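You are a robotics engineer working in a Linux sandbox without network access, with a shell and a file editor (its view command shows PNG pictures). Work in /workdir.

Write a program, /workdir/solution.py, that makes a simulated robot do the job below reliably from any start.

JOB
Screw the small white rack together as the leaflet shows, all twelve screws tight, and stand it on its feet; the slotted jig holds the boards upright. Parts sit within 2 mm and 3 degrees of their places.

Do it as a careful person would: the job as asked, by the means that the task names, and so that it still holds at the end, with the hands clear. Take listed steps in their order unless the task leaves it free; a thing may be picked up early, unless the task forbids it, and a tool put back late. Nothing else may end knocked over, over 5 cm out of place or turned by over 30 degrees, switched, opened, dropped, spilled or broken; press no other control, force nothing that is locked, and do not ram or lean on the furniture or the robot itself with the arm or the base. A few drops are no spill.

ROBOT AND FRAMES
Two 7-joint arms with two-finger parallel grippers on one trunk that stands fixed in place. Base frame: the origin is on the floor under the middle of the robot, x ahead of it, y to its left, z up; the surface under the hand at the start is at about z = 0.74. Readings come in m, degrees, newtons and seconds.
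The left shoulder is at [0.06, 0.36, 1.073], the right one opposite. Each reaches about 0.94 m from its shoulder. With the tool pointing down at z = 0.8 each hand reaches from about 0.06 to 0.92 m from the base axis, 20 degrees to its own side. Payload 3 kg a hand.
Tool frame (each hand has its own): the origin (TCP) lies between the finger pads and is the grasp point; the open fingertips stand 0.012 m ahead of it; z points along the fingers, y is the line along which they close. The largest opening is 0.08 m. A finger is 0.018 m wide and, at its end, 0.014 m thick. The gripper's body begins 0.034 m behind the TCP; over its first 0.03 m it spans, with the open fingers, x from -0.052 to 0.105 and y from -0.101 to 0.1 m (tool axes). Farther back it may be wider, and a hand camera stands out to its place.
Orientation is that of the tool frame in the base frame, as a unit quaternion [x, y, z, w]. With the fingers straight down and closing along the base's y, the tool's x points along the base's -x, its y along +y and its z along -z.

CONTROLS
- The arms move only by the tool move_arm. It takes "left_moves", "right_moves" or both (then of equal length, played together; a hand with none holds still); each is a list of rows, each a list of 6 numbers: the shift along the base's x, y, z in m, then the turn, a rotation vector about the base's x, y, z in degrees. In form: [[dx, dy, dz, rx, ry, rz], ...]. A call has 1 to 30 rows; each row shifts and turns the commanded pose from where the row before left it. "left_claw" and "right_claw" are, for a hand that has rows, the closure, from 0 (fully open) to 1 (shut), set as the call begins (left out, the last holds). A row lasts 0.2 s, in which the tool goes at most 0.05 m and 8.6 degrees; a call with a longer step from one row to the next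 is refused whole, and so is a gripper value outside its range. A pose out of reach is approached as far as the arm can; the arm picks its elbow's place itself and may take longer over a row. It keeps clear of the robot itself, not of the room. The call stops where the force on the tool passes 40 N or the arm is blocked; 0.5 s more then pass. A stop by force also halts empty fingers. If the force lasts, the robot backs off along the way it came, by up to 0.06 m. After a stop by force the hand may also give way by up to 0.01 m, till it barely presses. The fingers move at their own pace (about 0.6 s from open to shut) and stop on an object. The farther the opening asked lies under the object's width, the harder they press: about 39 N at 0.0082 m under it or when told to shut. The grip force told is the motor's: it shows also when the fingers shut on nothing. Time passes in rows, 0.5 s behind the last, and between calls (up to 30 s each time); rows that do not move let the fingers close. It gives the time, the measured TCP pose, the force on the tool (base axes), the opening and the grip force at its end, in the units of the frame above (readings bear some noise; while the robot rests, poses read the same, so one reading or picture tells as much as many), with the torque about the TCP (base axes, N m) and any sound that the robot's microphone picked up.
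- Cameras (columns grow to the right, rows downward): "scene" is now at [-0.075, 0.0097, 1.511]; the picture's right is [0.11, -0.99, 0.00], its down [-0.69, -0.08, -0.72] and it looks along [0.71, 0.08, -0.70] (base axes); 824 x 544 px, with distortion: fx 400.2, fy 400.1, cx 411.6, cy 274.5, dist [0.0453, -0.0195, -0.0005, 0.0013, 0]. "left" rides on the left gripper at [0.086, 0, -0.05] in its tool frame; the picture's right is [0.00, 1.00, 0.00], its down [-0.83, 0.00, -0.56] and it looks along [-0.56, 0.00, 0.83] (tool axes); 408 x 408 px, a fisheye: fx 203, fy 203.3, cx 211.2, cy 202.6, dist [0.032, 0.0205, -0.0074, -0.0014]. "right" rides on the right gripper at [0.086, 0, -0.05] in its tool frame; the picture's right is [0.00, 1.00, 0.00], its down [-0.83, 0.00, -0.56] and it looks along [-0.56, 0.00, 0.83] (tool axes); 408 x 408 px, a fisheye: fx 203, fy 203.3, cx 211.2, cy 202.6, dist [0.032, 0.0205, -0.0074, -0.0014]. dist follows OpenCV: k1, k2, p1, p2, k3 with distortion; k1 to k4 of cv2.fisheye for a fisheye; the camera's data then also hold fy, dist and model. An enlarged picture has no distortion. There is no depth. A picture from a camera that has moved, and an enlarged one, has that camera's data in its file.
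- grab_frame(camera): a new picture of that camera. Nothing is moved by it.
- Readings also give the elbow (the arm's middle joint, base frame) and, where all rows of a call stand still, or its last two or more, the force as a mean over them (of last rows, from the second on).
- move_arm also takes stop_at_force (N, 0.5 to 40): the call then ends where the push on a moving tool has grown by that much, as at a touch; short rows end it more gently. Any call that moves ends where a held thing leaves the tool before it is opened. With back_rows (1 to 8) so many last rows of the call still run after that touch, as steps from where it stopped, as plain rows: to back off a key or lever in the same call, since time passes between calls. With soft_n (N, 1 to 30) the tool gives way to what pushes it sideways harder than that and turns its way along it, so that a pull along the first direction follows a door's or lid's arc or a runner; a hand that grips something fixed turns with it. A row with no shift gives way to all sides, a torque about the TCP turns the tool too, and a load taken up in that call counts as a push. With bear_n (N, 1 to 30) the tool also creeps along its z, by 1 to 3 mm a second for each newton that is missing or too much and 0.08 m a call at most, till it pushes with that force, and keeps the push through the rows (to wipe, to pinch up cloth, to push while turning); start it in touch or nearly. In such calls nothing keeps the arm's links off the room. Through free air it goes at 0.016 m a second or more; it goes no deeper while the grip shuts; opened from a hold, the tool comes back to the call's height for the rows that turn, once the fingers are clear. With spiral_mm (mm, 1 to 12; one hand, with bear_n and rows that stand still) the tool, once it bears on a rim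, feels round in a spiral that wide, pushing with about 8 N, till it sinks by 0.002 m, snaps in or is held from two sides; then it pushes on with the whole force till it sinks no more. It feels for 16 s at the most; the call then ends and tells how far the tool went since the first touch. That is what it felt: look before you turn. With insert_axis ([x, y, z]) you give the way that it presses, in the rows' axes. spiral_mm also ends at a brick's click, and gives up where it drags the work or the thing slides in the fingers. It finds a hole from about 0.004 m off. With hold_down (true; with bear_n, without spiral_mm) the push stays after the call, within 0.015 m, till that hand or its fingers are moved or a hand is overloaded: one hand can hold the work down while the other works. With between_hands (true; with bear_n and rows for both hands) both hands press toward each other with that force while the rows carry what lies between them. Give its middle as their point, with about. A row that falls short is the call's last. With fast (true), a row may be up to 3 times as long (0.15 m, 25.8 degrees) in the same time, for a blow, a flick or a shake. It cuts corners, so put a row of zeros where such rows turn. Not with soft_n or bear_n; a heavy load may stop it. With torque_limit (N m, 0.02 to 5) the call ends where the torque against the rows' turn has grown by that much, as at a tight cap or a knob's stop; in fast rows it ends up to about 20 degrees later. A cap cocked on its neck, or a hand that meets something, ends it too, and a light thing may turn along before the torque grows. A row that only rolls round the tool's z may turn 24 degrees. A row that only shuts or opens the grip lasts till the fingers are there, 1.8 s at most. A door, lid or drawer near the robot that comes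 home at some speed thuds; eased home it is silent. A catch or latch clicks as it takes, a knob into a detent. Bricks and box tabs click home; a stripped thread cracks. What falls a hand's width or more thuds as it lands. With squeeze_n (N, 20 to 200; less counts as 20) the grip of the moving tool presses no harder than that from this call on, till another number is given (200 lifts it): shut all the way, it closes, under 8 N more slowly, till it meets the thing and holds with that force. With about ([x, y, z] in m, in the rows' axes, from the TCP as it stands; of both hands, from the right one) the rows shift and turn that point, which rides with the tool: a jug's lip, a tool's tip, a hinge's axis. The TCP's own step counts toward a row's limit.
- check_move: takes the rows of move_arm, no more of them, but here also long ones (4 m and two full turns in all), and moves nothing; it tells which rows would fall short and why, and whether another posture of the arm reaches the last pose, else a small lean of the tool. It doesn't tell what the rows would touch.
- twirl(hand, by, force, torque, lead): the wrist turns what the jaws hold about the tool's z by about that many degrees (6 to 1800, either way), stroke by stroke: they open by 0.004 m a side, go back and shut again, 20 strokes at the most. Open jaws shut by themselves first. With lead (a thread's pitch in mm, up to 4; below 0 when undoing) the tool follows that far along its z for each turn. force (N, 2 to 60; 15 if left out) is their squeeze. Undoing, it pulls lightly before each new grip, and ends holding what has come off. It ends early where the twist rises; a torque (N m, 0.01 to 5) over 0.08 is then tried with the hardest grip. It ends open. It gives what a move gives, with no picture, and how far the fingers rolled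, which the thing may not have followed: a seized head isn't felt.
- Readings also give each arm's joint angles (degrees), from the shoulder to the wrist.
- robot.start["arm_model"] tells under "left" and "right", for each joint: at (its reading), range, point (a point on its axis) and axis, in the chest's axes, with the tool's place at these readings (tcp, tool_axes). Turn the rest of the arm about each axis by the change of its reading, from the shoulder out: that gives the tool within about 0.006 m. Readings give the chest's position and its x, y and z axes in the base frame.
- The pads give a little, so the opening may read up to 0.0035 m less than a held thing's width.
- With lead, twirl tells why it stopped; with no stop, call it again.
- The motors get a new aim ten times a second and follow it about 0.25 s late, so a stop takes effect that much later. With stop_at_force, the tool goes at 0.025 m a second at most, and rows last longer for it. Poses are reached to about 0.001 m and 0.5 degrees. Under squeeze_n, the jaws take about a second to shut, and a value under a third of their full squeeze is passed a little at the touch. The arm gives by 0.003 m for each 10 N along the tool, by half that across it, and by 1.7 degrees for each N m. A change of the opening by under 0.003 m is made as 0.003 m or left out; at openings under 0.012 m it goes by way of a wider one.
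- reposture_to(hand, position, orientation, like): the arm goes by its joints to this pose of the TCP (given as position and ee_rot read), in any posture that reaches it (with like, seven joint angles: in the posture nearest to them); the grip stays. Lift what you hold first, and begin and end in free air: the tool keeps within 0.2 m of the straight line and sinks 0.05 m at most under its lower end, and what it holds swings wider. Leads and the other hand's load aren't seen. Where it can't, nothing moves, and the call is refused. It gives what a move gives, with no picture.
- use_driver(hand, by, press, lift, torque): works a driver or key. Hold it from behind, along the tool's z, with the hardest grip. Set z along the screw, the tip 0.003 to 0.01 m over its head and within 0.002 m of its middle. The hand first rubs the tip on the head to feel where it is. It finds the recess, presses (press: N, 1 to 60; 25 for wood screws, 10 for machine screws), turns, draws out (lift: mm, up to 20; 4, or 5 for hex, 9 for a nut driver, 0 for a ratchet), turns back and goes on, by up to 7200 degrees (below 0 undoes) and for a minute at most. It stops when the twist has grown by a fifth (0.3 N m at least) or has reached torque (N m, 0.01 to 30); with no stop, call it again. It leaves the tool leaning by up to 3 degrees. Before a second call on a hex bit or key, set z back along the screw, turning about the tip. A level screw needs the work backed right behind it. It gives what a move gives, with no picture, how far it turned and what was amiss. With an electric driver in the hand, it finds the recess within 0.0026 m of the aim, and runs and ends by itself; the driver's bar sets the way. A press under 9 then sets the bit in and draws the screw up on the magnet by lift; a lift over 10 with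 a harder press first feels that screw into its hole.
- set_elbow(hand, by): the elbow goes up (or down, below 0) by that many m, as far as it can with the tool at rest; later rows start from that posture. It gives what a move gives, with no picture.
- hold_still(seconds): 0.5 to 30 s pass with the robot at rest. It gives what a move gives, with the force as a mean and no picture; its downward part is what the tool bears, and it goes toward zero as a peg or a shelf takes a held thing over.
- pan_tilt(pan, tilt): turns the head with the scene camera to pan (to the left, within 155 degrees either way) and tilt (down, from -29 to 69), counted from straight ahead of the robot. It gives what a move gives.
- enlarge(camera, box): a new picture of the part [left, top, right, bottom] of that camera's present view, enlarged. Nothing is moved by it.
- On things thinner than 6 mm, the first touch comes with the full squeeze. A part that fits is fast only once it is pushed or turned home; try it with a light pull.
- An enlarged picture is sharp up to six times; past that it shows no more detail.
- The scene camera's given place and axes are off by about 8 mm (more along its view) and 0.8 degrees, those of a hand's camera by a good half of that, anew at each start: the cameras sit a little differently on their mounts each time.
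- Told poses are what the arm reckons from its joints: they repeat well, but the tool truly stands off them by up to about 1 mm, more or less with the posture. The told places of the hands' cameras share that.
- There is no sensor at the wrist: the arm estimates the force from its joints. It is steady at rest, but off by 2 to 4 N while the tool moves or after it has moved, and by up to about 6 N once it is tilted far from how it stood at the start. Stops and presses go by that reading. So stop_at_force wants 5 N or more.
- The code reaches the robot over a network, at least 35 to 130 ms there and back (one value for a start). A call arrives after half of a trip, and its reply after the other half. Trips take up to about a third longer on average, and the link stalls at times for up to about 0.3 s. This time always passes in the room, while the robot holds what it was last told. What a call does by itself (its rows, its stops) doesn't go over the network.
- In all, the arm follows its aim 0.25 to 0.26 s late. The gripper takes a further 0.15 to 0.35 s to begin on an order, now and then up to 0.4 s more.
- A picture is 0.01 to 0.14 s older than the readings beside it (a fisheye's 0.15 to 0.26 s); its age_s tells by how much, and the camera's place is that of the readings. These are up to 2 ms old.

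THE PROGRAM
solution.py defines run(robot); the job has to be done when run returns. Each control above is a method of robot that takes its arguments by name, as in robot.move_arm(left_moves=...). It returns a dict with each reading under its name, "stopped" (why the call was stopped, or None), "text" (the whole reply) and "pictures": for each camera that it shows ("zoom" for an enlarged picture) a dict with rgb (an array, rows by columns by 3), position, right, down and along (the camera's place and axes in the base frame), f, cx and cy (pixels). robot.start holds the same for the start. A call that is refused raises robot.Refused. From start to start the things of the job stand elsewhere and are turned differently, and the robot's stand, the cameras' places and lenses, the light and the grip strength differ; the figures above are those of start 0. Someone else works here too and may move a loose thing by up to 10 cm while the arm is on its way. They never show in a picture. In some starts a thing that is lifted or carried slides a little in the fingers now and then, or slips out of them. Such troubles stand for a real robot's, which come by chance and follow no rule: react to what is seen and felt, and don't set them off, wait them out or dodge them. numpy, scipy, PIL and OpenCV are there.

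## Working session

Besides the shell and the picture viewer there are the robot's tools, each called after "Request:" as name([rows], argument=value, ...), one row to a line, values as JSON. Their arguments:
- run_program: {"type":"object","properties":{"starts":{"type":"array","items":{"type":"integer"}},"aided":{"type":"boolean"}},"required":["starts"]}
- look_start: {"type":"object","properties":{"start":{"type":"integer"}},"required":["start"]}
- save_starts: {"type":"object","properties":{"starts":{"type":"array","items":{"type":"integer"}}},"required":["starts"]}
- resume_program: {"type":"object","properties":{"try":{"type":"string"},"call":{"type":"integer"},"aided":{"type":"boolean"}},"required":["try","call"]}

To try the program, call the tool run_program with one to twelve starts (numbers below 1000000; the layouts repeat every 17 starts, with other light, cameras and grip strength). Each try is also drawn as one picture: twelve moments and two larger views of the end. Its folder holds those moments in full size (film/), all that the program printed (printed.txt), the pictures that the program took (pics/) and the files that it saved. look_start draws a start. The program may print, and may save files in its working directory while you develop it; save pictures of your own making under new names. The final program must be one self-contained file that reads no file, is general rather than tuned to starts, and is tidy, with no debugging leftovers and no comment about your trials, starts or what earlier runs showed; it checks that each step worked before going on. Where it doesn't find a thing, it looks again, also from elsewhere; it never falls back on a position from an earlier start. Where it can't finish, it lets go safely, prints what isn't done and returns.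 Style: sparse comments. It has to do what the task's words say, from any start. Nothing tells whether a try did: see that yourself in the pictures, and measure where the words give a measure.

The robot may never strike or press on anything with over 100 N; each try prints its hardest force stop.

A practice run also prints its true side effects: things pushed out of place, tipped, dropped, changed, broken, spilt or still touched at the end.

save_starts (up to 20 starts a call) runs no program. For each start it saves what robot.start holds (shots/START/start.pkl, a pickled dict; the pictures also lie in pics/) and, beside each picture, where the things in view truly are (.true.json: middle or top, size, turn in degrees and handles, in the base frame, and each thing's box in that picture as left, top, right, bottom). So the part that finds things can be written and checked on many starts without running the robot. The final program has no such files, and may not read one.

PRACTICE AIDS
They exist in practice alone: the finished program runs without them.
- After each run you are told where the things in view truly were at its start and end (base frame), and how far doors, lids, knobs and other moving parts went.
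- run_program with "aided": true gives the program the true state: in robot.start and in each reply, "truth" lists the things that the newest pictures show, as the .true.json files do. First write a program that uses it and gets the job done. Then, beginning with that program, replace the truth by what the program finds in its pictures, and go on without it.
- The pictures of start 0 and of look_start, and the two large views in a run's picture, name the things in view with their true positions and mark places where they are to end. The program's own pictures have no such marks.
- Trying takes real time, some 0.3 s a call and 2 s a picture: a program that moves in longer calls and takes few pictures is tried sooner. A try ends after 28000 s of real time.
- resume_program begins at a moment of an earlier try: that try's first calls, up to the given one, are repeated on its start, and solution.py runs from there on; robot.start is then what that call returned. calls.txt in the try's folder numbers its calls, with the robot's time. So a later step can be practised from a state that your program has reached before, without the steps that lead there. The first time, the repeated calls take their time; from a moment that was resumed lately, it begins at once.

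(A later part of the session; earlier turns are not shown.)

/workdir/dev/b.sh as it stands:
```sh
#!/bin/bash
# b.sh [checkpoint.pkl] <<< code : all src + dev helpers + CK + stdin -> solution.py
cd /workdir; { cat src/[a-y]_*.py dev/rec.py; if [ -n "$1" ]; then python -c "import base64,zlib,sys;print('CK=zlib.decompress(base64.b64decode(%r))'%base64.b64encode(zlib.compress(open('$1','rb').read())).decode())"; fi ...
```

```bash
cd /workdir; cat src/k_rack.py src/g_stock.py src/d_shapes.py
```

```text
# ---------------------------------------------------------------- turning the rack

RACK_GRIP = Pose((0.026 - BOARD_WIDTH / 2, 0, -0.124), attitude(0, 90, 180))
UNDERSIDE = Pose((0, 0, -THICK - BOARD_LENGTH), spin(X * 180))
FOOT = 0.135


class Builder(Driller):
    """Turns the rack over and stands it up."""

    rack = None

    def take_rack(self, frames):
        """Grip the middle board by its near edge. The rack has the axes of its upper frame."""
        arm, top = self.left, self.frame
        if self.rack in self.things:
            arm.move(width=0.04)
            arm.back_off(-X * 0.1, step=0.015)
            top.pose = self.rack.pose
            self.things = [thing for thing in self.things if thing is not self.rack] + [self.shelves, *frames]
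        self.park(self.right)
        self.sight(arm, top, FROM_ABOVE, FLAT, OPEN)
        self.shelves.pose = top.pose - Z * THICK
        if not self.jig_free:
            self.jig.pose = Pose.flat(*top.pose.p[:2], self.jig.pose.p[2], top.pose.yaw - 90)
        boards = SHELVES.solid.at(Pose(-Z * THICK))
        solid = boards + top.shape.solid
        if len(frames) > 1:
            frames[0].pose = top.pose @ UNDERSIDE @ Pose(Z * THICK)
            solid += frames[0].solid.at(top.pose.inverse())
        self.rack = rack = Thing(Shape('rack', solid, edges=boards.edges()), top.pose)

        def grip():
            return facing(rack.pose @ Pose(R=spin(Z * 90)), 0) @ RACK_GRIP

        self.travel(arm, grip() - X * 0.1, rest=2)
        view = arm.look(rack.pose(boards.corners()))
        cover = self.others(self.shelves, *frames) + arm.hand(view.tool)
        seen, share, count = refine(rack.shape, [view], rack.pose, cover=cover)
        self.note('rack', share, count, (seen.p - rack.pose.p) * 1e3, seen.yaw - rack.pose.yaw)
        if share < 0.3 or seen.apart(rack.pose)[0] > 0.006:
            raise Trouble('the rack is not where it was')
        arm.move(grip() - X * 0.045, width=0.05)
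        arm.move(grip(), step=0.005, stop_at_force=12)
        arm.take(rack, THICK)
        self.things = [thing for thing in self.things if thing not in (self.shelves, *frames)] + [rack]

    def return_jig(self):
        """Push the jig home by the rack that stands in it, and lift the rack out."""
        arm, jig, home = self.left, self.jig, self.jig_home
        if not self.jig_free:
            in_hand = jig.pose.inverse() @ arm.aim
            for short in (0.005, 0.015, 0.025, 0.035):
                goal = Pose(home.p - X * short, jig.pose.R)
                way = arm.aim.toward(goal @ in_hand, 0.02, 8)
                if self.room(arm, way + [way[-1] + Z * 0.05], Boxes(), start=arm.joints) > 0:
                    break
            try:
                arm.move(way[-1], step=0.008)
            finally:
                jig.pose = arm.told @ in_hand.inverse()
            self.note('pushed', jig.pose.p - home.p, arm.force)
            arm.move(arm.aim - X * 0.001, arm.aim + Z * (SLOT_DEPTH + 0.02), step=0.005)
            self.note('lifted', arm.force, arm.reading('wrist_torque'))
            self.jig_free = True

    def turn_rack(self, goal, way):
        """Roll the held rack about the fingers, the given way round, set it down at the goal and let go."""
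        arm, rack = self.left, self.rack
        tool = arm.carrying(goal)
        above = tool.at_height(self.table + 0.205)
        left = wrap(spin_of(tool.R @ arm.aim.R.T)[0] - 100 * way) + 100 * way
        arm.move(arm.aim + Z * 0.02, step=0.008)
        arm.move(above.turned(spin(-X * left)), step=0.015)
        self.note('above', arm.force, arm.reading('wrist_torque'))
        arm.move(above.turned(spin(-X * left / 2)), above, turn=5)
        self.note('turned', arm.force, arm.reading('wrist_torque'), arm.joints)
        arm.move(tool + Z * 0.012, step=0.012)
        self.note('down', arm.move(tool - Z * 0.002, step=0.002, feel=True, stop_at_force=16), (arm.told.p - tool.p) * 1e3, arm.force)
        if arm.told.p[2] > tool.p[2] + 0.008:
            arm.back_off(Z * 0.02, step=0.008)
            raise Trouble('the rack does not come down on the table')
        arm.release(0.04)
        arm.back_off(-X * 0.1, step=0.015)
        rack.pose = goal

    def flip_rack(self):
        """Lay the rack on its first frame, with the boards' free ends up."""
        first, arm = self.frames[0], self.left
        if not arm.held:
            self.take_rack([first])
        rack = self.rack
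        self.return_jig()
        x, y, _ = self.work_place.p
        self.turn_rack(Pose((x - 0.005, y + 0.02, self.table), spin(X * 180) @ spin(Z * 90)), 1)
        first.pose, self.shelves.pose = rack.pose, rack.pose @ UNDERSIDE
        self.things = [thing for thing in self.things if thing is not rack] + [first, self.shelves]

    def stand_rack(self):
        if not self.left.held:
            self.take_rack(self.frames)
        x, y, _ = self.work_place.p
        self.turn_rack(Pose((x + 0.005, y + 0.1, self.table + FOOT), spin(-X * 90) @ spin(-Z * 90)), -1)

    def check_rack(self):
        rack = self.rack
        self.clear_view()
        shape = Shape('rack', rack.shape.solid, edges=rack.shape.solid.edges())
        pose, share, count = refine(shape, [self.scene(rack.corners())], rack.pose, reaches=(0.01, 0.005, 0.003))
        self.note('standing', share, count, (pose.p - rack.pose.p) * 1e3)
        if share < 0.4:
            raise Trouble('the rack is not seen on its feet')

    def let_go(self, arm):
        """Put down what the hand holds and take it away."""
        if arm.held is self.driver:
            with contextlib.suppress(Trouble):
                self.return_driver()
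        if arm.held:
            arm.move(arm.aim - Z * (arm.held.corners(0.005)[:, 2].max() - self.table), step=0.005, feel=True, stop_at_force=12)
            arm.release(min(arm.width + 0.02, OPEN))
            arm.back_off(-arm.aim.R[:, 2] * 0.06, step=0.015)
        self.park(arm)

    def steps(self):
        """The job's steps, each with the number of tries that it gets."""
        return [('find the parts', self.calibrate_cameras, 2),
                ('find the parts', self.take_stock, 3),
                ('clear the work place', self.clear_work_place, 4),
                ('clear the work place', self.gather_screws, 10),
                ('fetch the jig', self.fetch_jig, 4),
                ('lay out the screws', self.gather_screws, 12),
                ('stand the boards in the jig', self.stand_boards, 1),
                ('lay the first frame on them', lambda: self.lay_frame(self.frames[0]), 4),
                ('screw it down', self.screw_frame, 1),
                ('turn the rack over and put the jig back', self.flip_rack, 4),
                ('lay the second frame on the boards', lambda: self.lay_frame(self.frames[1]), 4),
                ('screw that down', self.screw_frame, 1),
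                ('stand the rack on its feet', self.stand_rack, 4),
                ('see that it stands', self.check_rack, 2)]


def run(robot):
    builder = Builder(robot)
    steps = builder.steps()
    for number, (_, step, tries) in enumerate(steps):
        try:
            builder.persist(step, tries=tries)
        except Exception as trouble:
            for arm in (builder.right, builder.left):
                    builder.let_go(arm)
            print(f'Stopped: {trouble}. Not done:', '; '.join(dict.fromkeys(name for name, *_ in steps[number:])))
            return
    print('The rack is screwed together and stands on its feet.')


# ---------------------------------------------------------------- taking stock

FROM_ABOVE, FROM_CLOSE, FROM_AFAR = (0, 15, 10, 0.26, 0), (0, 15, -3, 0.17, 0), (0, 20, 10, 0.38, 0)


def block(name, *spans, pose=Pose()):
    return Thing(Shape(name, Boxes(*spans)), pose)


def facing(pose, yaw):
    """Of a symmetric thing's two poses, the one that heads nearer to the yaw."""
    return pose if abs(wrap(pose.yaw - yaw)) <= 90 else pose.turned(spin(Z * 180))


class Workshop(Bench):
    """Finds the things and keeps track of them."""

    def __init__(self, robot):
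        super().__init__(robot)
        self.loose, self.tight, self.jig_home, self.jig_free = [], [], None, False

    def clear_view(self):
        for arm in sorted((self.left, self.right), key=lambda arm: abs(arm.told.p[1])):
            self.park(arm)
        return self.overview()

    def find(self, shape, views, height, turn=90, count=3):
        found = locate(shape, views, np.array([0.75, 0.05, self.table + height]), (0.25, 0.6), turn=turn, count=count)
        if found[0][1] < 0.25:
            raise Trouble(f'cannot find the {shape.name}')
        return [pose for pose, _ in found]

    def find_frames(self, views):
        first, *others = self.find(LADDER, views, 0.02, count=5)
        second = next((pose for pose in others if pose.apart(first)[0] > 0.13), None)
        if second is None:
            raise Trouble('cannot find both frames')
        return sorted((first, second), key=lambda pose: abs(pose.p[1]))

    def find_table_front(self, views, limit):
        """The first long edge of the table top that lies nearer than the limit."""
        points = grid(Pose((limit - 0.1, 0, self.table)), (0.1, 0.35), 0.002)
        strength = cue_map('edge', views, points)[..., 0].mean(0)
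        columns = np.nonzero(strength > 0.6 * strength.max())[0]
        return points[0, columns[-1], 0]

    def calibrate_arm(self, arm):
        top = self.table
        self.things = [block('unknown', [(0.55, 1.1), (-0.5, 0.65), (top, top + 0.11)],
                             [(0.78, 1.1), (-0.45, 0.3), (top, top + 0.23)])]
        views = self.clear_view()
        near, far = self.find_frames(views)
        holder = self.find(HOLDER, views, 0, turn=30)[0]
        self.things = [block('unknown', [(0.5, 1.1), (-0.6, 0.65), (top, top + 0.015)],
                             [(near.p[0] + 0.05, 1.1), (-0.6, 0.65), (top, top + 0.045)],
                             [(0.55, 1.1), (far.p[1] + 0.05, 0.7), (top, top + 0.11)],
                             [(holder.p[0] + 0.04, 1.1), (-0.7, holder.p[1] + 0.1), (top, top + 0.23)])]
        frame = self.calibrate(arm, near)
        self.park(arm)
        return frame

    def calibrate_cameras(self):
        self.call('pan_tilt', pan=0, tilt=45)
        self.lens['scene'] = self.call('grab_frame', camera='scene')['pictures']['scene']
        poses = [self.persist(self.calibrate_arm, arm, tries=6) for arm in (self.left, self.right)]
        self.table = np.mean([pose.p[2] for pose in poses]) - THICK
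        self.calibrate_scene(poses[1])

    def take_stock(self):
        views, top = self.clear_view(), self.table
        self.frames = [Thing(shape, pose.at_height(top + height))
                       for shape, pose, height in zip(FRAMES, self.find_frames(views), (THICK, CLEATS + THICK))]
        self.jig = Thing(JIG, self.find(JIG, views, JIG_HEIGHT)[0])
        self.holder = Thing(HOLDER, self.find(HOLDER, views, 0, turn=30)[0])
        self.driver = Thing(DRIVER, self.holder.pose @ Pose(DRIVER_HOLE))
        self.hand_driver = Thing(Shape('hand driver', HAND_DRIVER), self.holder.pose)
        boards = self.find(BOARDS, views, 0.008 + BOARD_WIDTH / 2)[0]
        self.boards = [Thing(BOARD, boards @ Pose(Y * y)) for y in (-0.05, 0, 0.05)]
        self.table_front = self.find_table_front(views, min(thing.corners(0)[:, 0].min()
                                                            for thing in (self.holder, self.jig)) - 0.02)
        insert = block('insert', [(-0.15, 0.15), (-0.24, 0.1), (-0.056, -0.047)], pose=boards)
        self.things = [*self.frames, self.jig, self.holder, self.driver, self.hand_driver, *self.boards, insert,
                       self.backdrop(self.jig, 0.5, 0), self.backdrop(self.frames[1], 0.1, 0.3)]
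        middle = (self.holder.corners(0)[:, 1].max() + insert.corners(0)[:, 1].min()) / 2
        self.work_place = Pose((self.table_front + 0.085, middle + 0.02, top + JIG_HEIGHT))

    def backdrop(self, thing, right, left):
        """The space behind a thing, where the leaflet leans."""
        x = max(thing.corners(0)[:, 0].max(), self.holder.corners(0)[:, 0].max()) + 0.035
        y = thing.corners(0)[:, 1]
        return block('backdrop', [(0, 0.3), (y.min() - right, y.max() + left), (0, 0.32)],
                     pose=Pose((x, 0, self.table), spin(Y * 20)))

    def others(self, *things):
        return self.obstacles(things)

    def measure(self, thing, pose, views, free, reach, holes=4, least=0.4):
        """How well the views bear out a thing near a pose (0: not at all), and the pose. Holes count before edges."""
        shape, cover, support = thing.shape, self.others(thing), 0
        for arm in (self.left, self.right):
            cover += arm.hand(arm.told, load=arm.held is not thing)
        if shape not in FRAMES or self.loose:
            fitted, share, count = refine(shape, views, pose, free, (reach, 0.003, 0.0015, 0.001), cover=cover)
            self.note('edges', shape.name, count, round(share, 2), fitted.p.round(4), spin_of(fitted.R).round(2))
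            if count >= 30 and share > least:
                support, pose = count, fitted
        if len(shape.holes) and not (shape in FRAMES and self.loose):
            rough = pose if support else refine(shape, views, pose, FLAT, (reach,), hole_marks)[0]
            fitted, share, count = refine(shape, views, rough, free, (0.003, 0.002), hole_marks)
            self.note('holes', shape.name, count, round(share, 2), fitted.p.round(4), spin_of(fitted.R).round(2))
            if count >= holes and share > 0.7:
                support, pose = support + 20 * count, fitted
        return support, pose

    def fit(self, thing, views, free=LEVEL, reach=0.006, holes=4):
        """Update a thing's pose from the views, if they bear it out."""
        support, thing.pose = self.measure(thing, thing.pose, views, free, reach, holes, 0.66 if thing.shape is JIG else 0.4)
        return support > 0

    def glance(self, arm, thing):
        """Close pictures of a thing from where the hand is."""
        if thing.shape in (*FRAMES, SHELVES):
            return [arm.look(thing.pose(rectangle((u - 0.014, u + 0.014), (-0.055, 0.055))[:, 0])) for u in (-PITCH, 0, PITCH)]
        if thing.shape is JIG:
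            return [arm.look(thing.pose(rectangle((-0.065, 0.065), (y - 0.04, y + 0.04))[:, 0])) for y in (-PITCH, 0, PITCH)]
        return [arm.look(thing.corners(0.015))]

    def check_grip(self, arm):
        """Measure how the held thing sits in the fingers."""
        thing = arm.held
        views = self.glance(arm, thing)
        thing.pose = views[0].tool @ arm.grip
        self.fit(thing, views, FREE)
        arm.grip = views[0].tool.inverse() @ thing.pose

    def places(self, arm, thing, width, moved):
        """Where a thing may be: where it was, then what the hand's camera and the head's turn up around there."""
        last = thing.pose
        if not moved:
            yield last
        for by_hand in (True, False):
            thing.pose = last
            if by_hand and not self.take_stance(arm, last.p, FROM_AFAR, width):
                continue
            views = [arm.look(thing.corners(0.08))] if by_hand else self.clear_view()
            found = locate(LADDER if thing.shape in FRAMES else thing.shape, views, last.p, (0.13, 0.13), last.yaw, 40)
            measured = [self.measure(thing, facing(pose, last.yaw), views, FLAT, 0.01) for pose, _ in found]
            yield from (pose for _, pose in sorted(measured, key=lambda pair: -pair[0])[:2 if by_hand else 3])
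        thing.pose = last

    def sight(self, arm, thing, stance, free=LEVEL, width=None, moved=False):
        """Measure a thing with the hand's camera, searching for it if it has moved; gives the views."""
        for pose in self.places(arm, thing, width, moved):
            thing.pose = pose
            if self.take_stance(arm, pose.p, stance, width):
                views = self.glance(arm, thing)
                if self.fit(thing, views, free, holes=5):
                    return views
        raise Trouble(f'cannot find the {thing.shape.name} again')


# ---------------------------------------------------------------- the things

THICK = 0.014
BOARD_LENGTH, BOARD_WIDTH = 0.17, 0.095
PITCH = 0.1
JIG_HEIGHT, SLOT_DEPTH, SLOT_RIM = 0.04, 0.032, 0.0176
CLEATS = 0.018
PLATE, BLOCK, STAND = 0.008, 0.028, 0.07
DRIVER_HOLE = np.array([0.093, 0.045, PLATE])
HAND_DRIVER = Boxes([(0.088, 0.098), (-0.05, -0.04), (STAND, 0.1)], [(0.08, 0.107), (-0.058, -0.032), (0.095, 0.12)],
                    [(0.076, 0.112), (-0.063, -0.027), (0.115, 0.202)])
SCREW_LENGTH, HEAD_RADIUS, SHANK_RADIUS = 0.03, 0.00385, 0.00175
COUNTERSINK, PILOT = 0.0042, 0.0015
HOLES = np.array([(u, v, 0) for u in (-PITCH, 0, PITCH) for v in (-0.028, 0.028)])


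def loop(corners, z=0.0, closed=True):
    """Edges on an upward face, in the form of Boxes.edges."""
    corners = [np.array([*c, z]) for c in corners]
    return np.array([[a, b, Z, Z] for a, b in zip(corners, corners[1:] + corners[:closed])])


def line(a, b):
    return loop([a, b], closed=False)


def rectangle(x, y, z=0.0):
    return loop([(x[0], y[0]), (x[1], y[0]), (x[1], y[1]), (x[0], y[1])], z)


class Shape:
    """solid: for clearance; outline and stripes (light or dark): to search by; edges and holes: to measure by."""

    def __init__(self, name, solid, outline=np.zeros((0, 4, 3)), edges=None, stripes=None, holes=(), radius=0.0):
        self.name, self.solid, self.outline, self.edges = name, solid, outline, edges
        self.holes, self.radius = np.reshape(holes, (-1, 3)), radius
        self.cues = [('edge', outline[:, :2])] + [(kind, lines[:, :2]) for kind, lines in (stripes or {}).items()]
        if len(holes):
            self.cues.append(('spot', np.stack([self.holes, self.holes + X * 1e-3], 1)))


class Thing:
    def __init__(self, shape, pose):
        self.shape, self.pose = shape, pose

    @property
    def solid(self):
        return self.shape.solid.at(self.pose)

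    def corners(self, margin=0.01):
        return self.solid.grown(margin).corners()


def frame_shape(name, hand):
    """Origin on the outer face over the middle rung, x toward the top; the round corner is at y of sign `hand`."""
    def rail(inset):
        side, top, radius = 0.0625 - inset, 0.175 - inset, 0.05 - inset
        arc = [(0.125 + radius * np.sin(a), hand * (0.0125 + radius * np.cos(a))) for a in np.linspace(0, np.pi / 2, 7)]
        return loop([(-0.132, hand * side), *arc, (top, -hand * side), (-0.132, -hand * side)], closed=False)

    rungs = [line((u + side, -0.0485), (u + side, 0.0485)) for u in (-PITCH, 0, PITCH) for side in (-0.008, 0.008)]
    outline = np.vstack([rail(0), rail(THICK), *rungs])
    depth = (-THICK, 0)
    solid = Boxes([(-0.135, 0.175), (0.0485, 0.0625), depth], [(-0.135, 0.175), (-0.0625, -0.0485), depth],
                  [(0.135, 0.175), (-0.0625, 0.0625), depth],
                  *([(u - 0.008, u + 0.008), (-0.0485, 0.0485), depth] for u in (-PITCH, 0, PITCH)))
    return Shape(name, solid, outline, outline, {'light': rail(THICK / 2)}, HOLES, COUNTERSINK)


def board_shape(name, places):
    """Boards on their long edge, origin in the middle, x along them."""
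    length, top = (-BOARD_LENGTH / 2, BOARD_LENGTH / 2), BOARD_WIDTH / 2
    across = [(y - THICK / 2, y + THICK / 2) for y in places]
    solid = Boxes(*([length, y, (-top, top)] for y in across))
    tops = np.vstack([loop([(length[0], y), (length[1], y)], top, False) for y in places])
    return Shape(name, solid, np.vstack([rectangle(length, y, top) for y in across]), solid.edges(), {'light': tops})


def shelves_shape():
    """The standing boards in the axes of a frame on them, origin in the middle of their upper ends."""
    across, wide = [(u - THICK / 2, u + THICK / 2) for u in (-PITCH, 0, PITCH)], (-BOARD_WIDTH / 2, BOARD_WIDTH / 2)
    edges = Boxes(*([u, wide, (-0.08, 0)] for u in across)).edges()
    shape = Shape('boards', Boxes(*([u, wide, (-BOARD_LENGTH, 0)] for u in across)),
                  np.vstack([rectangle(u, wide) for u in across]), edges[edges[:, :2, 2].max(1) > -0.01])
    shape.holes, shape.radius = HOLES, PILOT
    return shape


def jig_shape():
    """Origin in the middle of the top, slots along x."""
    solid = Boxes([(-0.06, 0.06), (-0.135, 0.135), (-JIG_HEIGHT, 0)])
    slots = np.vstack([rectangle((-0.049, 0.049), (y - 0.0085, y + 0.0085)) for y in (-PITCH, 0, PITCH)])
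    shade = np.vstack([line((-0.045, y), (0.045, y)) for y in (-PITCH, 0, PITCH)])
    outline = np.vstack([rectangle((-0.06, 0.06), (-0.135, 0.135)), slots])
    return Shape('jig', solid, outline, outline, {'dark': shade})


def holder_shape():
    """Origin on the table under the middle, x toward the drivers."""
    block, stand = [(-0.1375, -0.0025), (-0.09, 0.09)], [(0.061, 0.125), (-0.08, 0.08)]
    solid = Boxes([(-0.145, 0.145), (-0.09, 0.09), (0, PLATE)], [*block, (PLATE, BLOCK)], [*stand, (PLATE, STAND)])
    holes = [(-0.07 + 0.045 * i, 0.045 * j, BLOCK) for i in (-1, 0, 1) for j in (-1.5, -0.5, 0.5, 1.5)]
    around = np.array([-0.005, 0.005])
    return Shape('holder', solid, np.vstack([rectangle(*block, BLOCK), rectangle(*stand, STAND)]), solid.edges(),
                 {'orange': rectangle(DRIVER_HOLE[0] + around, DRIVER_HOLE[1] + around, 0.17)}, holes, 0.00225)


def driver_shape():
    """The electric driver, origin at the tip of its bit, z toward the handle."""
    body = Boxes([(-0.021, 0.021), (-0.021, 0.021), (0.112, 0.22)])
    way_bar = Boxes([(-0.033, 0.022), (-0.008, 0.008), (0.094, 0.111)])
    solid = body + way_bar + Boxes([(-0.017, 0.017)] * 2 + [(0.084, 0.112)], [(-0.004, 0.004)] * 2 + [(0, 0.084)])
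    return Shape('driver', solid, rectangle((-0.021, 0.021), (-0.021, 0.021), 0.22), body.edges(),
                 {'orange': rectangle((-0.012, 0.012), (-0.012, 0.012), 0.22)})


FRAMES = frame_shape('first frame', -1), frame_shape('second frame', 1)
BOARD, BOARDS = board_shape('board', [0]), board_shape('boards', [-0.05, 0, 0.05])
SHELVES, JIG, HOLDER, DRIVER = shelves_shape(), jig_shape(), holder_shape(), driver_shape()
SCREW = Shape('screw', Boxes([(-HEAD_RADIUS, HEAD_RADIUS)] * 2 + [(-0.003, 0)],
                             [(-SHANK_RADIUS, SHANK_RADIUS)] * 2 + [(-SCREW_LENGTH, -0.003)]))
LADDER = Shape('frame', Boxes(), FRAMES[0].outline[abs(FRAMES[0].outline[:, :2, 0]).max(1) < 0.135], None,
               {'light': np.vstack([line((-0.13, v), (0.13, v)) for v in (-0.0555, 0.0555)])}, HOLES)
```

```bash
cd /workdir; cat /tmp/d2.py; python3 /tmp/d2.py 053 | head -120; cat /tmp/n.sh; cat dev/full.sh
```

```text
import glob,re,sys,numpy as np,collections
num=lambda s:[float(x) for x in re.findall(r'-?\d+\.?\d*(?:e-?\d+)?',s)]
A=[]
for f in sorted(sum((glob.glob(f'/workdir/runs/{a}_*/notes.txt') for a in sys.argv[1:]),[])):
    run=f.split('/')[-2]; out=[]; cur=None
    for l in open(f):
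        if ' stud ' in l:
            v=num(l.split(' stud ')[1]); cur=[v[-1],[],'']
            if v[-1]>5: out.append(cur)
        if ' seat ' in l and cur: cur[1].append(num(l.split(' seat ')[1])[2]+cur[0])
        if ' pressed ' in l and cur: cur[2]='P'
    A+=[(run,*o) for o in out]
    print(run[4:],' '.join(f"{p:.0f}{s}:"+'/'.join(f'{h:.1f}' for h in H[:3]) for p,H,s in out[:9]))
start80 13:11.8/13.1/13.0 13:10.4 13:10.4 13:10.8 13:11.2 13:10.9 13:10.9 12: 12:10.3
start81 13:10.3 13:10.6 13:10.6 13:10.5 13:10.5 13:10.6 14:10.8 13:10.5 13:10.7
start82 12:10.3 12:11.0/10.6/13.0 12:10.4/10.8/12.9 12:10.8/10.6/13.3 12:12.8/11.1/13.2 12:11.2/10.9/13.6 12:10.5/10.8/11.0 12:10.7/10.9/12.7 11:10.8/10.6/13.1
start83 16P:12.7 13:11.6 13:11.1 13:10.9 13:12.5/13.0/13.7 13:10.8 14:10.7 16P:15.1/14.4/13.7 13:11.2
start84 15P:10.3 13:10.7 12:10.4 13:10.9 12:10.5 12:10.3 12:10.9 12:10.2 12:10.5
start85 13:10.6 13:11.6 13:11.0 13:12.1/10.8 13:12.7/13.1/11.2 13:13.4/11.3 13:11.4 13:12.9/12.8/10.9 13:11.5
start86 13:12.6/10.7 13:12.9/12.8/13.3 13:10.8 13:10.4 13:10.5 13:11.2 13:11.0 13:12.7/10.3 12:
start87 
start88 12:10.2 12:10.4 12:10.9/11.0/11.2 12:10.8/10.7/13.4 12:10.6/10.6/13.0 12:10.1 12:10.5/10.6/13.2 12:10.8/10.4/10.9 12:10.8/10.9/13.4
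start89 13:12.7/11.1/10.7 12: 11:10.3/9.8 13:12.6/10.6 13:11.0 13:10.8 13:11.0 13:12.8/10.7
start90 13:13.2/10.9 13:10.7 13:13.1/11.1 13:12.9/10.7 13:10.7 13:13.0/13.7/11.6 13:11.0 12: 12:11.7/9.9
start91 
#!/bin/bash
# n.sh RUN from-call to-call [width]
awk -v a=$2 -v b=$3 '{n=substr($2,2)+0; if(n>=a&&n<=b)print}' /workdir/runs/$1/notes.txt | grep -v " elbow " | sed 's/np.float64//g; s/stopped in row \([0-9]*\).*as was asked[^[]*/STOP\1 /' | cut -c1-${4:-170}
#!/bin/bash
# full.sh [ck first-step [last-step]] : dev build that runs the steps with checkpoints
cd /workdir
dev/b.sh $1 <<EOT
def run(robot):
    j=restore(robot,CK) if 'CK' in globals() else fresh(robot,Builder)
    def go():
        steps=j.steps()
        for k in range(${2:-0},${3:-14}):
            name,step,tries=steps[k]; j.robot.tag=f's{k}'; j.note('STEP',k,name,'cpu',round(time.process_time()),'wall',time.strftime('%H:%M:%S'))
            j.persist(step,tries=tries)
            checkpoint(j,k+1)
        print('DONE')
    guarded(j,go)
EOT
```

```bash
cd /workdir; for s in 80 81 82 83 84 85 86 87 88 89 90 91; do echo "== $s"; grep -h "trying again\|Stopped\|Failure" runs/053_start$s/notes.txt | sed 's/^ *//' | cut -c1-90 | awk '{ $1=""; $2=""; print }' | sort | uniq -c | sort -rn | head -8; done
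```

```text
== 80
      3   the screw holder is not where it was; trying again
      2   the fingers missed the screw; trying again
      1   the screw has rolled; trying again
      1   the screw does not go home; trying again
      1   the hole is not where it was; trying again
== 81
      2   the screw is not where it was; trying again
      1   the screw slipped from the right hand; trying again
      1   the fingers missed the screw; trying again
      1   stopped in row 4 (left hand): the force on the tool passed its limit at 40 N (t
== 82
      8   the bit does not find the recess; trying again
== 83
      1   the screw has rolled; trying again
      1   the fingers missed the screw; trying again
      1   the bit does not find the recess; trying again
== 84
      4   the screw has rolled; trying again
      1   the screw slipped from the right hand; trying again
      1   the board slipped from the left hand; trying again
== 85
      7   the fingers missed the screw; trying again
      2   the screw has rolled; trying again
      1   the first frame slipped from the left hand; trying again
== 86
      3   the fingers missed the screw; trying again
      1   the screw is not where it was; trying again
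      1   the screw does not go home; trying again
      1   the bit does not find the recess; trying again
== 87
      2   the left arm fell short by 13 mm, 1 degrees; trying again
      1   the screw is not where it was; trying again
      1   the screw has rolled; trying again
      1   the fingers missed the screw; trying again
      1   the board does not go into its slot; trying again
== 88
     11   the bit does not find the recess; trying again
      4   the fingers missed the screw; trying again
      1   the screw has rolled; trying again
== 89
      6   the fingers missed the screw; trying again
      4   the screw has rolled; trying again
      1   the screw does not go home; trying again
      1   stopped in row 6 (right hand): the held thing left the tool; the commanded pose
== 90
      5   the screw has rolled; trying again
      1   the screw does not go home; trying again
      1   the fingers missed the screw; trying again
      1   stopped in row 1 (left hand): the force on the tool passed its limit at 40 N (t
== 91
      3   the fingers missed the screw; trying again
      3   no clear way for the right hand; trying again
      1   there is no room for the screw on the holder; trying again
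```

```bash
cd /workdir; cat dev/ed.py; grep -n "STEP" runs/053_start87/notes.txt | tail -3; awk '/STEP 6/,0' runs/053_start87/notes.txt | grep -v " elbow " | sed 's/np.float64//g; s/stopped in row \([0-9]*\).*as was asked[^[]*/STOP\1 /' | cut -c1-170 | head -70; cat /tmp/b1.py
```

```text
import glob
def F(f): return glob.glob(f'/workdir/src/{f}*.py')[0]
def sub(f,a,b):
    f=F(f); s=open(f).read(); assert s.count(a)==1,(f,a[:60],s.count(a)); open(f,'w').write(s.replace(a,b))
def between(f,a,z,b):
    f=F(f); s=open(f).read(); assert s.count(a)==1,(f,a,s.count(a)); i=s.index(a); j=s.index(z,i+1) if z else len(s); open(f,'w').write(s[:i]+b+s[j:])
78: 370.9 #246 STEP 4 fetch the jig cpu 78 wall 21:38:44
87: 398.1 #265 STEP 5 lay out the screws cpu 79 wall 21:39:10
146: 753.4 #435 STEP 6 stand the boards in the jig cpu 251 wall 21:51:21
 753.4 #435 STEP 6 stand the boards in the jig cpu 251 wall 21:51:21
 756.7 #439 edges jig 318 0.9 [0.671  0.0933 0.7805] [ 0.   0.  -0.6]
 760.1 #441 edges board 140 0.88 [0.7947 0.4631 0.796 ] [ 0.   0.  -6.4]
 761.9 #443 edges board 131 0.96 [0.7945 0.463  0.796 ] [ 0.    0.   -6.33]
 775.0 #453 board in hand 0.82 [ 0.2166  1.0881 -0.9137] [0.0066 0.0438 0.0778]
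 775.0 #453 slot -0.5 -0.040668355802962804
 785.2 #461 short 14.038079936204317 [(-0.001, 0.015, 0), (0, 0.038, 0)] [0.8 1.8 1.2] [0.0, -0.44, 0.16]
 793.2 #469 board in hand 0.73 [ 1.1924 -0.0489  0.608 ] [-0.0008 -1.8408 -0.5341]
 793.2 #469 slot 0.1 -0.04561258115473577
 799.8 #476 short 31.443467544160498 [(0.006, 0.007, 8)] [ 2.1  4.2 -1. ] [-0.11, -0.46, 0.03]
 805.3 #483 board in hand 0.87 [-1.0724  0.0361 -0.2323] [-0.0278  1.8111  0.5575]
 805.3 #483 slot -1.8000000000000003 -0.03922388443903014
 810.2 #489 short 33.75139738752297 [(0.006, 0.007, 8)] [ 1.4  2.6 -0.1] [-0.08, -0.38, 0.0]
 815.6 #496 board in hand 0.84 [-0.0108 -0.0112 -0.0248] [-0.0002  0.0274 -0.0193]
 815.6 #496 slot -1.3000000000000003 -0.04237633981288136
 821.9 #503 short 33.142796031968125 [(0.006, 0.007, 8)] [0.8 1.4 0.4] [-0.14, -0.42, 0.28]
 823.1 #504 the board does not go into its slot; trying again
 832.0 #511 edges jig 322 0.85 [0.6692 0.0929 0.7805] [ 0.    0.   -0.49]
 832.0 #511 edges jig 208 0.66 [0.6701 0.193  0.7805] [ 0.    0.   -0.47]
 832.0 #511 edges jig 192 0.49 [ 0.6682 -0.007   0.7805] [ 0.    0.   -0.69]
 836.6 #515 edges jig 322 0.83 [0.6695 0.093  0.7805] [ 0.    0.   -0.42]
 848.4 #522 board in hand 0.85 [-0.0671  0.0028  0.0216] [-0.0017  0.1749  0.03  ]
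 848.4 #522 slot -1.8000000000000003 -0.040842468633946805
 851.6 #526 the left arm fell short by 13 mm, 1 degrees; trying again
 852.6 #527 the left arm fell short by 13 mm, 1 degrees; trying again
 860.6 #533 edges jig 327 0.84 [0.6692 0.0929 0.7805] [ 0.    0.   -0.51]
 860.6 #533 edges jig 206 0.66 [0.6702 0.1931 0.7805] [ 0.    0.   -0.49]
 860.6 #533 edges jig 202 0.51 [ 0.6682 -0.007   0.7805] [ 0.    0.   -0.68]
 865.2 #537 edges jig 343 0.95 [0.6693 0.0928 0.7805] [ 0.    0.   -0.53]
 875.9 #543 board in hand 0.88 [0.0775 0.0359 0.0065] [ 0.0072 -0.0614  0.0131]
 875.9 #543 slot -1.6 -0.04091385083141722
exec(open('/workdir/dev/off.py').read())
import re
for run in sorted(glob.glob('runs/05[013]_*')):
    ns={int(m[1])-1 for l in open(run+'/notes.txt') if (m:=re.search(r'#(\d+) board in hand',l))}
    out=[]
    for l,v in runviews(run,keep=lambda l:l['n'] in ns):
        B=[Pose(p,R) for n,p,R in l['things'] if n=='board']; b=min(B,key=lambda b:np.linalg.norm(b.p-v.tool.p))
        T=min((t for t in l['truth'] if t['name']=='small shelf board' and 'size' in t),key=lambda t:np.linalg.norm(t['centre']-b.p))
        true=b.local(T['centre'])[0]; s=board_slide(v,b)
        if abs(s-true)>0.0025 or abs(true)>0.004: out.append(f"#{l['n']} {true*1e3:.0f}>{s*1e3:.1f}")
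    print(run[-11:],len(ns),' '.join(out))
```

```bash
cd /workdir; grep -h " short \| turned (" runs/05[13]_start*/notes.txt | sed 's/np.float64//g' | awk '{ $1=""; $2=""; print }' | cut -c1-60 | paste - - | head -80
```

```text
  short -1.215735765615844 [(-0.001, 0.015, 0), (0, 0.038, 0	  turned ((0.0003764525128710468), (0.09536057297780832))
  short -0.7854471715730282 [(-0.001, 0.015, 0), (0, 0.038, 	  turned ((0.0006522906228251063), (0.24961431443280574))
  short -1.1241537905710697 [(-0.001, 0.015, 0), (0, 0.038, 	  turned ((0.0002160984546699154), (0.12481763458985765))
  short -1.2313058088414541 [(-0.001, 0.015, 0), (0, 0.038, 	  turned ((0.0015642480078572568), (1.7841289368826332))
  short -0.8003092236732456 [(-0.001, 0.015, 0), (0, 0.038, 	  turned ((5.958686320531697e-05), (0.10427847586802659))
  short -1.17885929006456 [(-0.001, 0.015, 0), (0, 0.038, 0)	  turned ((9.23152658515171e-05), (0.07319307122234424))
  short -1.871162053512232 [(-0.001, 0.015, 0), (0, 0.038, 0	  turned ((0.0004961309198903168), (0.3978502296024787))
  short -2.2047038094162863 [(-0.001, 0.015, 0), (0, 0.038, 	  turned ((0.00048562953511214384), (0.0455081686347489))
  short -2.473021041488388 [(-0.001, 0.015, 0), (0, 0.038, 0	  turned ((6.198224022247116e-05), (0.07837609673021295))
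  short -0.19594735506467398 [(-0.001, 0.015, 0), (0, 0.038,	  turned ((0.0010215326773113597), (0.7515843285673024))
  short -0.5273282726565576 [(-0.001, 0.015, 0), (0, 0.038, 	  turned ((0.0001349400879214146), (0.024425159465466296))
  short -0.8539762105161941 [(-0.001, 0.015, 0), (0, 0.038, 	  turned ((0.00024952708272906783), (0.12424579568327998))
  short -0.5450867508889345 [(-0.001, 0.015, 0), (0, 0.038, 	  turned ((0.0002504170514655315), (0.06923515967421552))
  short -1.1727610611378392 [(-0.001, 0.015, 0), (0, 0.038, 	  turned ((0.0002509750433272927), (0.0826071355307714))
  short -0.8517053616414749 [(-0.001, 0.015, 0), (0, 0.038, 	  turned ((0.00015222044611863935), (0.05912660894386601))
  short -0.8234107891166298 [(-0.001, 0.015, 0), (0, 0.038, 	  turned ((0.0015957329495407285), (0.21212217881210674))
  short -0.35166010304898965 [(-0.001, 0.015, 0), (0, 0.038,	  turned ((0.00364027841605076), (1.3540356277616556))
  short 25.763699168537492 [(-0.001, 0.015, 0), (0, 0.038, 0	  short -3.208804946603694 [(-0.001, 0.015, 0), (0, 0.038, 0
  turned ((0.0008771500141584693), (0.08550954370701006))	  short -1.4349009565960413 [(-0.001, 0.015, 0), (0, 0.038, 
  turned ((0.00015127251842859504), (0.2971633261221741))	  short -1.2503352631758613 [(-0.001, 0.015, 0), (0, 0.038, 
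  turned ((0.00016427902102061518), (0.06733350494519838))	  short -1.46399215770876 [(-0.001, 0.015, 0), (0, 0.038, 0)
  turned ((0.00033129065030165273), (0.24852419088592947))	  short -0.8576689345584088 [(-0.001, 0.015, 0), (0, 0.038, 
  turned ((0.00021975894448213805), (0.17439809165634246))	  short -0.74910464630773 [(-0.001, 0.015, 0), (0, 0.038, 0)
  turned ((0.00020197549384590445), (0.17067274304243046))	  short -0.9674550970906193 [(-0.001, 0.015, 0), (0, 0.038, 
  turned ((0.0003001930726501513), (0.19238514611227372))	  short -0.1617026452999104 [(-0.001, 0.015, 0), (0, 0.038, 
  turned ((0.002603029004938698), (1.2266326947475095))	  short 24.201167135156297 [(-0.001, 0.015, 0), (0, 0.038, 0
  short -4.309507184377392 [(-0.001, 0.015, 0), (0, 0.038, 0	  turned ((0.00027558572321096666), (0.3622898581060495))
  short -1.0604508493061715 [(-0.001, 0.015, 0), (0, 0.038, 	  turned ((0.0007901914359994703), (0.15220101771891575))
  short -1.0051427966629722 [(-0.001, 0.015, 0), (0, 0.038, 	  turned ((0.0002901709160489556), (0.19776648039640704))
  short -0.8438743210269495 [(-0.001, 0.015, 0), (0, 0.038, 	  turned ((0.00027642861510108075), (0.040527779873552196))
  short -0.5530272882628973 [(-0.001, 0.015, 0), (0, 0.038, 	  turned ((0.0008424405364379992), (0.8784632702901797))
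  short -0.9136549894724899 [(-0.001, 0.015, 0), (0, 0.038, 	  turned ((0.000618422319130524), (0.4853980276537953))
  short -0.9093126184108735 [(-0.001, 0.015, 0), (0, 0.038, 	  turned ((0.00023958177431729062), (0.3162436841362118))
  short -0.8865079343516324 [(-0.001, 0.015, 0), (0, 0.038, 	  turned ((0.0004941063698000311), (0.3155391296591881))
  short -1.1023112380016409 [(-0.001, 0.015, 0), (0, 0.038, 	  turned ((0.00038220912156093227), (0.19117963995876217))
  short 26.799786824943773 [(-0.001, 0.015, 0), (0, 0.038, 0	  short -0.542560498645428 [(-0.001, 0.015, 0), (0, 0.038, 0
  turned ((0.008116625448560708), (5.297303862821918))	  short -0.47256278405183316 [(-0.001, 0.015, 0), (0, 0.038,
  turned ((0.008524455328657974), (5.7643500749188945))	  short -1.3526379856260151 [(-0.001, 0.015, 0), (0, 0.038, 
  turned ((0.0011021414554621826), (0.6671827641900031))	  short -0.8515794011374478 [(-0.001, 0.015, 0), (0, 0.038, 
  turned ((0.00016568418436642318), (0.20255292931261662))	  short -0.7658049581394932 [(-0.001, 0.015, 0), (0, 0.038, 
  turned ((0.0005326369353120042), (0.24577326854500656))	  short -1.6006197510965992 [(-0.001, 0.015, 0), (0, 0.038, 
  turned ((0.00039035368971471294), (0.22496277073450383))	  short -1.4061684962907162 [(-0.001, 0.015, 0), (0, 0.038, 
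  turned ((0.0003272605964725872), (0.2557096198104873))	  short -1.0807385067520547 [(-0.001, 0.015, 0), (0, 0.038, 
  turned ((0.000855350038343958), (0.3194564321552078))	  short -0.6707611757509335 [(-0.001, 0.015, 0), (0, 0.038, 
  turned ((0.00028217182529686845), (0.17478536267725464))	  short -0.7885468350283809 [(-0.001, 0.015, 0), (0, 0.038, 
  turned ((0.0003235950462293653), (0.0683951464714741))	  short -1.7727006120232813 [(-0.001, 0.015, 0), (0, 0.038, 
  turned ((0.00045580552542093494), (0.2764761516090484))	  short -1.3897862435464647 [(-0.001, 0.015, 0), (0, 0.038, 
  turned ((0.00021389303378518742), (0.016585770007669923))	  short -1.8781489530095286 [(-0.001, 0.015, 0), (0, 0.038, 
  turned ((0.0003161568393289802), (0.0578144706922966))	  short -0.9808990909472293 [(-0.001, 0.015, 0), (0, 0.038, 
  turned ((0.0003510982507916129), (0.07045881414156989))	  short -0.8957799180938641 [(-0.001, 0.015, 0), (0, 0.038, 
  turned ((0.000195971922824602), (0.0639484024730176))	  short -0.9960134869851922 [(-0.001, 0.015, 0), (0, 0.038, 
  turned ((0.0004999993873405218), (0.2804269242324321))	  short -2.0539908576909793 [(-0.001, 0.015, 0), (0, 0.038, 
  turned ((7.804893859917223e-05), (0.060688088759322883))	  short -1.7252379714380872 [(-0.001, 0.015, 0), (0, 0.038, 
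  turned ((0.00022563654819486028), (0.21670485473695097))	  short -2.6825819205121837 [(-0.001, 0.015, 0), (0, 0.038, 
  turned ((0.0006001407646796363), (0.14024439052434112))	  short -1.6439414128559537 [(-0.001, 0.015, 0), (0, 0.038, 
  turned ((0.0016238207047082384), (1.4274742019896935))	  short -0.9740237920699002 [(-0.001, 0.015, 0), (0, 0.038, 
  turned ((0.00037771370526990726), (0.248306131259263))	  short -1.059153112513589 [(-0.001, 0.015, 0), (0, 0.038, 0
  turned ((0.0006035138084645368), (0.3454201094051449))	  short -0.9690526449339654 [(-0.001, 0.015, 0), (0, 0.038, 
  turned ((0.00015284076920496923), (0.05954597193422749))	  short -1.6278395781594845 [(-0.001, 0.015, 0), (0, 0.038, 
  turned ((0.0014427210671950426), (1.2292416954585195))	  short -1.7554158267263364 [(-0.001, 0.015, 0), (0, 0.038, 
  turned ((0.000319484270448634), (0.18835377805879217))	  short 14.038079936204317 [(-0.001, 0.015, 0), (0, 0.038, 0
  short 31.443467544160498 [(0.006, 0.007, 8)] [ 2.1 4.2 -1.	  short 33.75139738752297 [(0.006, 0.007, 8)] [ 1.4 2.6 -0.1
  short 33.142796031968125 [(0.006, 0.007, 8)] [0.8 1.4 0.4]	  the left arm fell short by 13 mm, 1 degrees; trying again
  the left arm fell short by 13 mm, 1 degrees; trying again	  short -0.35909702608494243 [(-0.001, 0.015, 0), (0, 0.038,
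  turned ((0.0005774757423208885), (0.18547478828307346))	  short -0.42930852647549145 [(-0.001, 0.015, 0), (0, 0.038,
  turned ((0.0004024553718870087), (0.15699256259040567))	  short -0.23222385698851156 [(-0.001, 0.015, 0), (0, 0.038,
  turned ((0.00016723056931042778), (0.0471234851162234))	  short -0.7977022292776637 [(-0.001, 0.015, 0), (0, 0.038, 
  turned ((0.00019088939638309412), (0.06966990750164616))	  short -0.9436912095114325 [(-0.001, 0.015, 0), (0, 0.038, 
  turned ((7.937972031108782e-05), (0.13068754490324372))	  short -1.3228194032680607 [(-0.001, 0.015, 0), (0, 0.038, 
  turned ((0.00043985405746820223), (0.2442174711044171))	  short -1.396428181734466 [(-0.001, 0.015, 0), (0, 0.038, 0
  turned ((0.0002989069646333289), (0.02194894392676912))	  short -0.9370877107921505 [(-0.001, 0.015, 0), (0, 0.038, 
  turned ((0.00012705699375214287), (0.31063606389676024))	  short -1.1104315936447673 [(-0.001, 0.015, 0), (0, 0.038, 
  turned ((0.00038099008640854205), (0.11168693784640896))	
```

```bash
cd /workdir; cat dev/off.py; cat /tmp/e2.py; cat /tmp/p1.py; cat dev/fake.py; ls runs | tail -30 | tr '\n' ' '; ls runs/053_start91 | head -30; ls shots | tr '\n' ' '
```

```text
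import sys,glob,json,pickle,time,os
src=''.join(open(f).read() for f in sorted(glob.glob('/workdir/src/[a-y]_*.py')))
open('/tmp/built.py','w').write(src); exec(compile(src,'/tmp/built.py','exec'))
np.set_printoptions(precision=4,suppress=True,linewidth=170)
def pic(f):
    z=json.load(open(f[:-4]+'.json')); z['rgb']=cv2.imread(f)[:,:,::-1].copy(); return z
def load(f,mount=None): return View(pic(f),mount)
def bgr(log,gain=1): return np.clip((np.exp(log)-12)*gain,0,255).astype(np.uint8)[:,:,::-1].copy()
def tile(ims,cols,out='/tmp/a.png',sc=1):
    ims=[cv2.cvtColor(i,cv2.COLOR_GRAY2BGR) if i.ndim==2 else i for i in ims]
    if sc!=1: ims=[cv2.resize(i,None,fx=sc,fy=sc,interpolation=cv2.INTER_AREA if sc<1 else cv2.INTER_CUBIC) for i in ims]
    H=max(i.shape[0] for i in ims); W=max(i.shape[1] for i in ims); M=np.zeros((-(-len(ims)//cols)*H,cols*W,3),np.uint8)
    for k,i in enumerate(ims): M[k//cols*H:k//cols*H+i.shape[0],k%cols*W:k%cols*W+i.shape[1]]=i
    cv2.imwrite(out,M)
def truth(layout):
    T={}
    for c in('scene','left','right'):
        for t in json.load(open(f'/workdir/shots/{layout}/pics/000_{c}.true.json'))['things']: T[(t['name'],tuple(t['centre']))]=t
    return list(T.values())
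def draw(im,v,segs,col=(0,255,0)):
    for s in segs:
        a,b=v.project(np.array(s[:2]))*8
        if max(abs(a).max(),abs(b).max())<1e6: cv2.line(im,tuple(int(x) for x in a),tuple(int(x) for x in b),col,1,cv2.LINE_AA,3)
    return im
exec(open('/workdir/dev/rec.py').read())
class _Dummy:
    start={}; Refused=Exception
def ck(f): return restore(_Dummy(),open(f,'rb').read())
def runviews(run,keep=lambda l:True):
    """[(log entry, View)] of a run folder"""
    L=pickle.load(open(f'{run}/log.pkl','rb')); fs=sorted(glob.glob(f'{run}/pics/*zoom.png'),key=lambda f:int(os.path.basename(f).split('_')[0]))
    fs=fs[-len(L):] if len(fs)>len(L) else fs; out=[]
    for l,f in zip(L,fs):
        if not keep(l): continue
        if l['cam']=='scene': v=load(f); v.pose=v.pose@Pose(**l['mount'])
        else: v=load(f,Pose(**l['mount']))
        l['file']=f; out.append((l,v))
    return out
exec(open('/workdir/dev/off.py').read())
run=glob.glob('/workdir/runs/'+sys.argv[1])[0]
L=pickle.load(open(f'{run}/log.pkl','rb'))
for n in map(int,sys.argv[2].split(',')):
    for l in L:
        if l['n']==n: print(n,l['cam'],[(t['centre'],t['tilt']) for t in l['truth'] if t['name']=='black screw' and 'size' in t and (t['centre'][2]>float(sys.argv[3]))])
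import glob,re,sys,numpy as np,collections
rows=[]
for f in sorted(sum((glob.glob(f'/workdir/runs/{a}_*/notes.txt') for a in sys.argv[1:]),[])):
    N=[l.replace('np.float64','') for l in open(f) if ' elbow ' not in l]
    for i,l in enumerate(N):
        m=re.search(r'#(\d+) pinch (\[\[.*\]\]) (-?\d+)',l)
        if not m: continue
        c=re.search(r'cost (\w+) ([\d.]+) \[(.*)\]',N[i-1])
        if not c: continue
        h,t=map(np.array,eval(m[2])); d=t-h
        skew=np.degrees(np.arctan2(abs(d[1]),abs(d[0])))
        out,w,spot='?',None,None
        for k in N[i+1:i+9]:
            if ' spot ' in k and spot is None: spot=float(k.split()[3])
            if ' width ' in k: w=float(k.split()[-1])
            if 'trying again' in k: out=re.sub(r'.*#\d+ |; trying again','',k).strip()[:28]; break
            if ' laid' in k or 'pivoted' in k or ' hole ' in k: out='ok'; break
        rows.append((f.split('/')[-2],int(m[1]),c[1]=='True',float(c[2]),skew,w,spot,out,np.array(c[3].split(),float),h,t))
import pickle; pickle.dump(rows,open('/tmp/pinches.pkl','wb'))
def show(name,R):
    print(name,len(R),dict(collections.Counter(r[7] for r in R)))
show('direct',[r for r in rows if r[2]])
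for a,b in((0,15),(15,30),(30,45),(45,60),(60,75),(75,91)): show(f'skew {a}-{b}',[r for r in rows if not r[2] and a<=r[4]<b])
for a,b in((0,2),(2,4),(4,6),(6,8),(8,12),(12,30)): show(f'cost {a}-{b}',[r for r in rows if not r[2] and a<=r[3]<b])
show('unseen',[r for r in rows if r[6]==0.7])
print('widths under 2.3:',sorted((round(r[5]*1e3,1),r[7][:6]) for r in rows if r[5] is not None and 0.0005<r[5]<0.0023))
exec(open('/workdir/dev/off.py').read())
Bench.note=lambda s,*a:print('   ',*[str(x)[:70] for x in a])
class Fake:
    """kinematic stand-in, for smoke tests only"""
    class Refused(Exception): pass
    def __init__(s,j):
        s.j=j; s.st=dict(j.state); s.pose={a.side:a.told for a in(j.left,j.right)}; s.next_width=[]; s.stop=None; s.n=0; s.log=[]
        for a in(j.left,j.right): a.offset=np.zeros(3); s.put(a.side,s.pose[a.side])
        j.state=dict(s.st)
    def put(s,side,p,q=None):
        a=getattr(s.j,side); s.pose[side]=p
        s.st[side+'_position']=p.p.tolist(); s.st[side+'_ee_rot']=Rotation.from_matrix(p.R).as_quat().tolist()
        if q is None:
            old=np.array(s.st[side+'_joint angles']); q=a.links.easy(p,0) if abs(old[4])<85 else None
            if q is None: q=a.links.nearest(p,old)
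        if q is None: print('UNREACHABLE',side,p.p)
        else: s.st[side+'_joint angles']=list(q)
    def reply(s,stopped=None): return dict(s.st,stopped=stopped)
    def move_arm(s,**k):
        side='left' if 'left_moves' in k else 'right'; p=s.pose[side]; stopped=None
        for r in k[side+'_moves']:
            assert np.linalg.norm(r[:3])<=0.05 and np.linalg.norm(r[3:])<=8.6,r
            n=Pose(p.p+r[:3],spin(r[3:])@p.R)
            if 'stop_at_force' in k and s.stop and s.stop(side,n): stopped='touch'; break
            p=n
        s.put(side,p); s.st['t']+=0.2*len(k[side+'_moves'])+0.5
        if side+'_claw' in k:
            w=(1-k[side+'_claw'])*0.08
            s.st[side+'_grip_width']=max(w,s.next_width.pop(0)) if w==0 and s.next_width else w
        return s.reply(stopped)
    def set_elbow(s,**k): return s.reply()
    def reposture_to(s,hand,position,orientation,like):
        print('    reposture',np.round(like)); s.put(hand,Pose(position,Rotation.from_quat(orientation).as_matrix()),like); return s.reply()
    def enlarge(s,camera,box):
        c=s.pose[camera]@CAMERA if camera!='scene' else Pose((0,0,1.5),attitude(0,45,90))
        return dict(pictures=dict(zoom=dict(rgb=np.full((408,408,3),128,np.uint8),f=600,cx=204,cy=204,position=c.p,right=c.R[:,0],down=c.R[:,1],along=c.R[:,2])))
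def fake(f):
    j=ck(f); j.robot=Fake(j); j.left.aim,j.right.aim=j.left.told,j.right.told
    for a in(j.left,j.right): a.__dict__.setdefault('taken',Pose())
    for k,v in dict(offered=False,mirages=[],frame_moved=False).items(): j.__dict__.setdefault(k,v)
    return j
_measure=Workshop.measure
def measure(self,thing,pose,views,free,reach,*a,**k):
    _measure(self,thing,pose,views,free,reach,*a,**k); return 100,pose
Workshop.measure=measure
050_start60 050_start63 050_start64 050_start65 050_start66 051_start68 051_start69 051_start70 051_start71 051_start72 051_start73 051_start74 051_start75 051_start76 051_start77 051_start78 051_start79 052_start68 053_start80 053_start81 053_start82 053_start83 053_start84 053_start85 053_start86 053_start87 053_start88 053_start89 053_start90 053_start91 calls.txt
ck_1.pkl
ck_2.pkl
ck_3.pkl
ck_4.pkl
ck_5.pkl
film
film.png
log.pkl
moves.txt
notes.txt
pics
printed.txt
solution.py
0 1 10 11 12 13 14 15 16 2 3 4 5 6 7 8 9 
```

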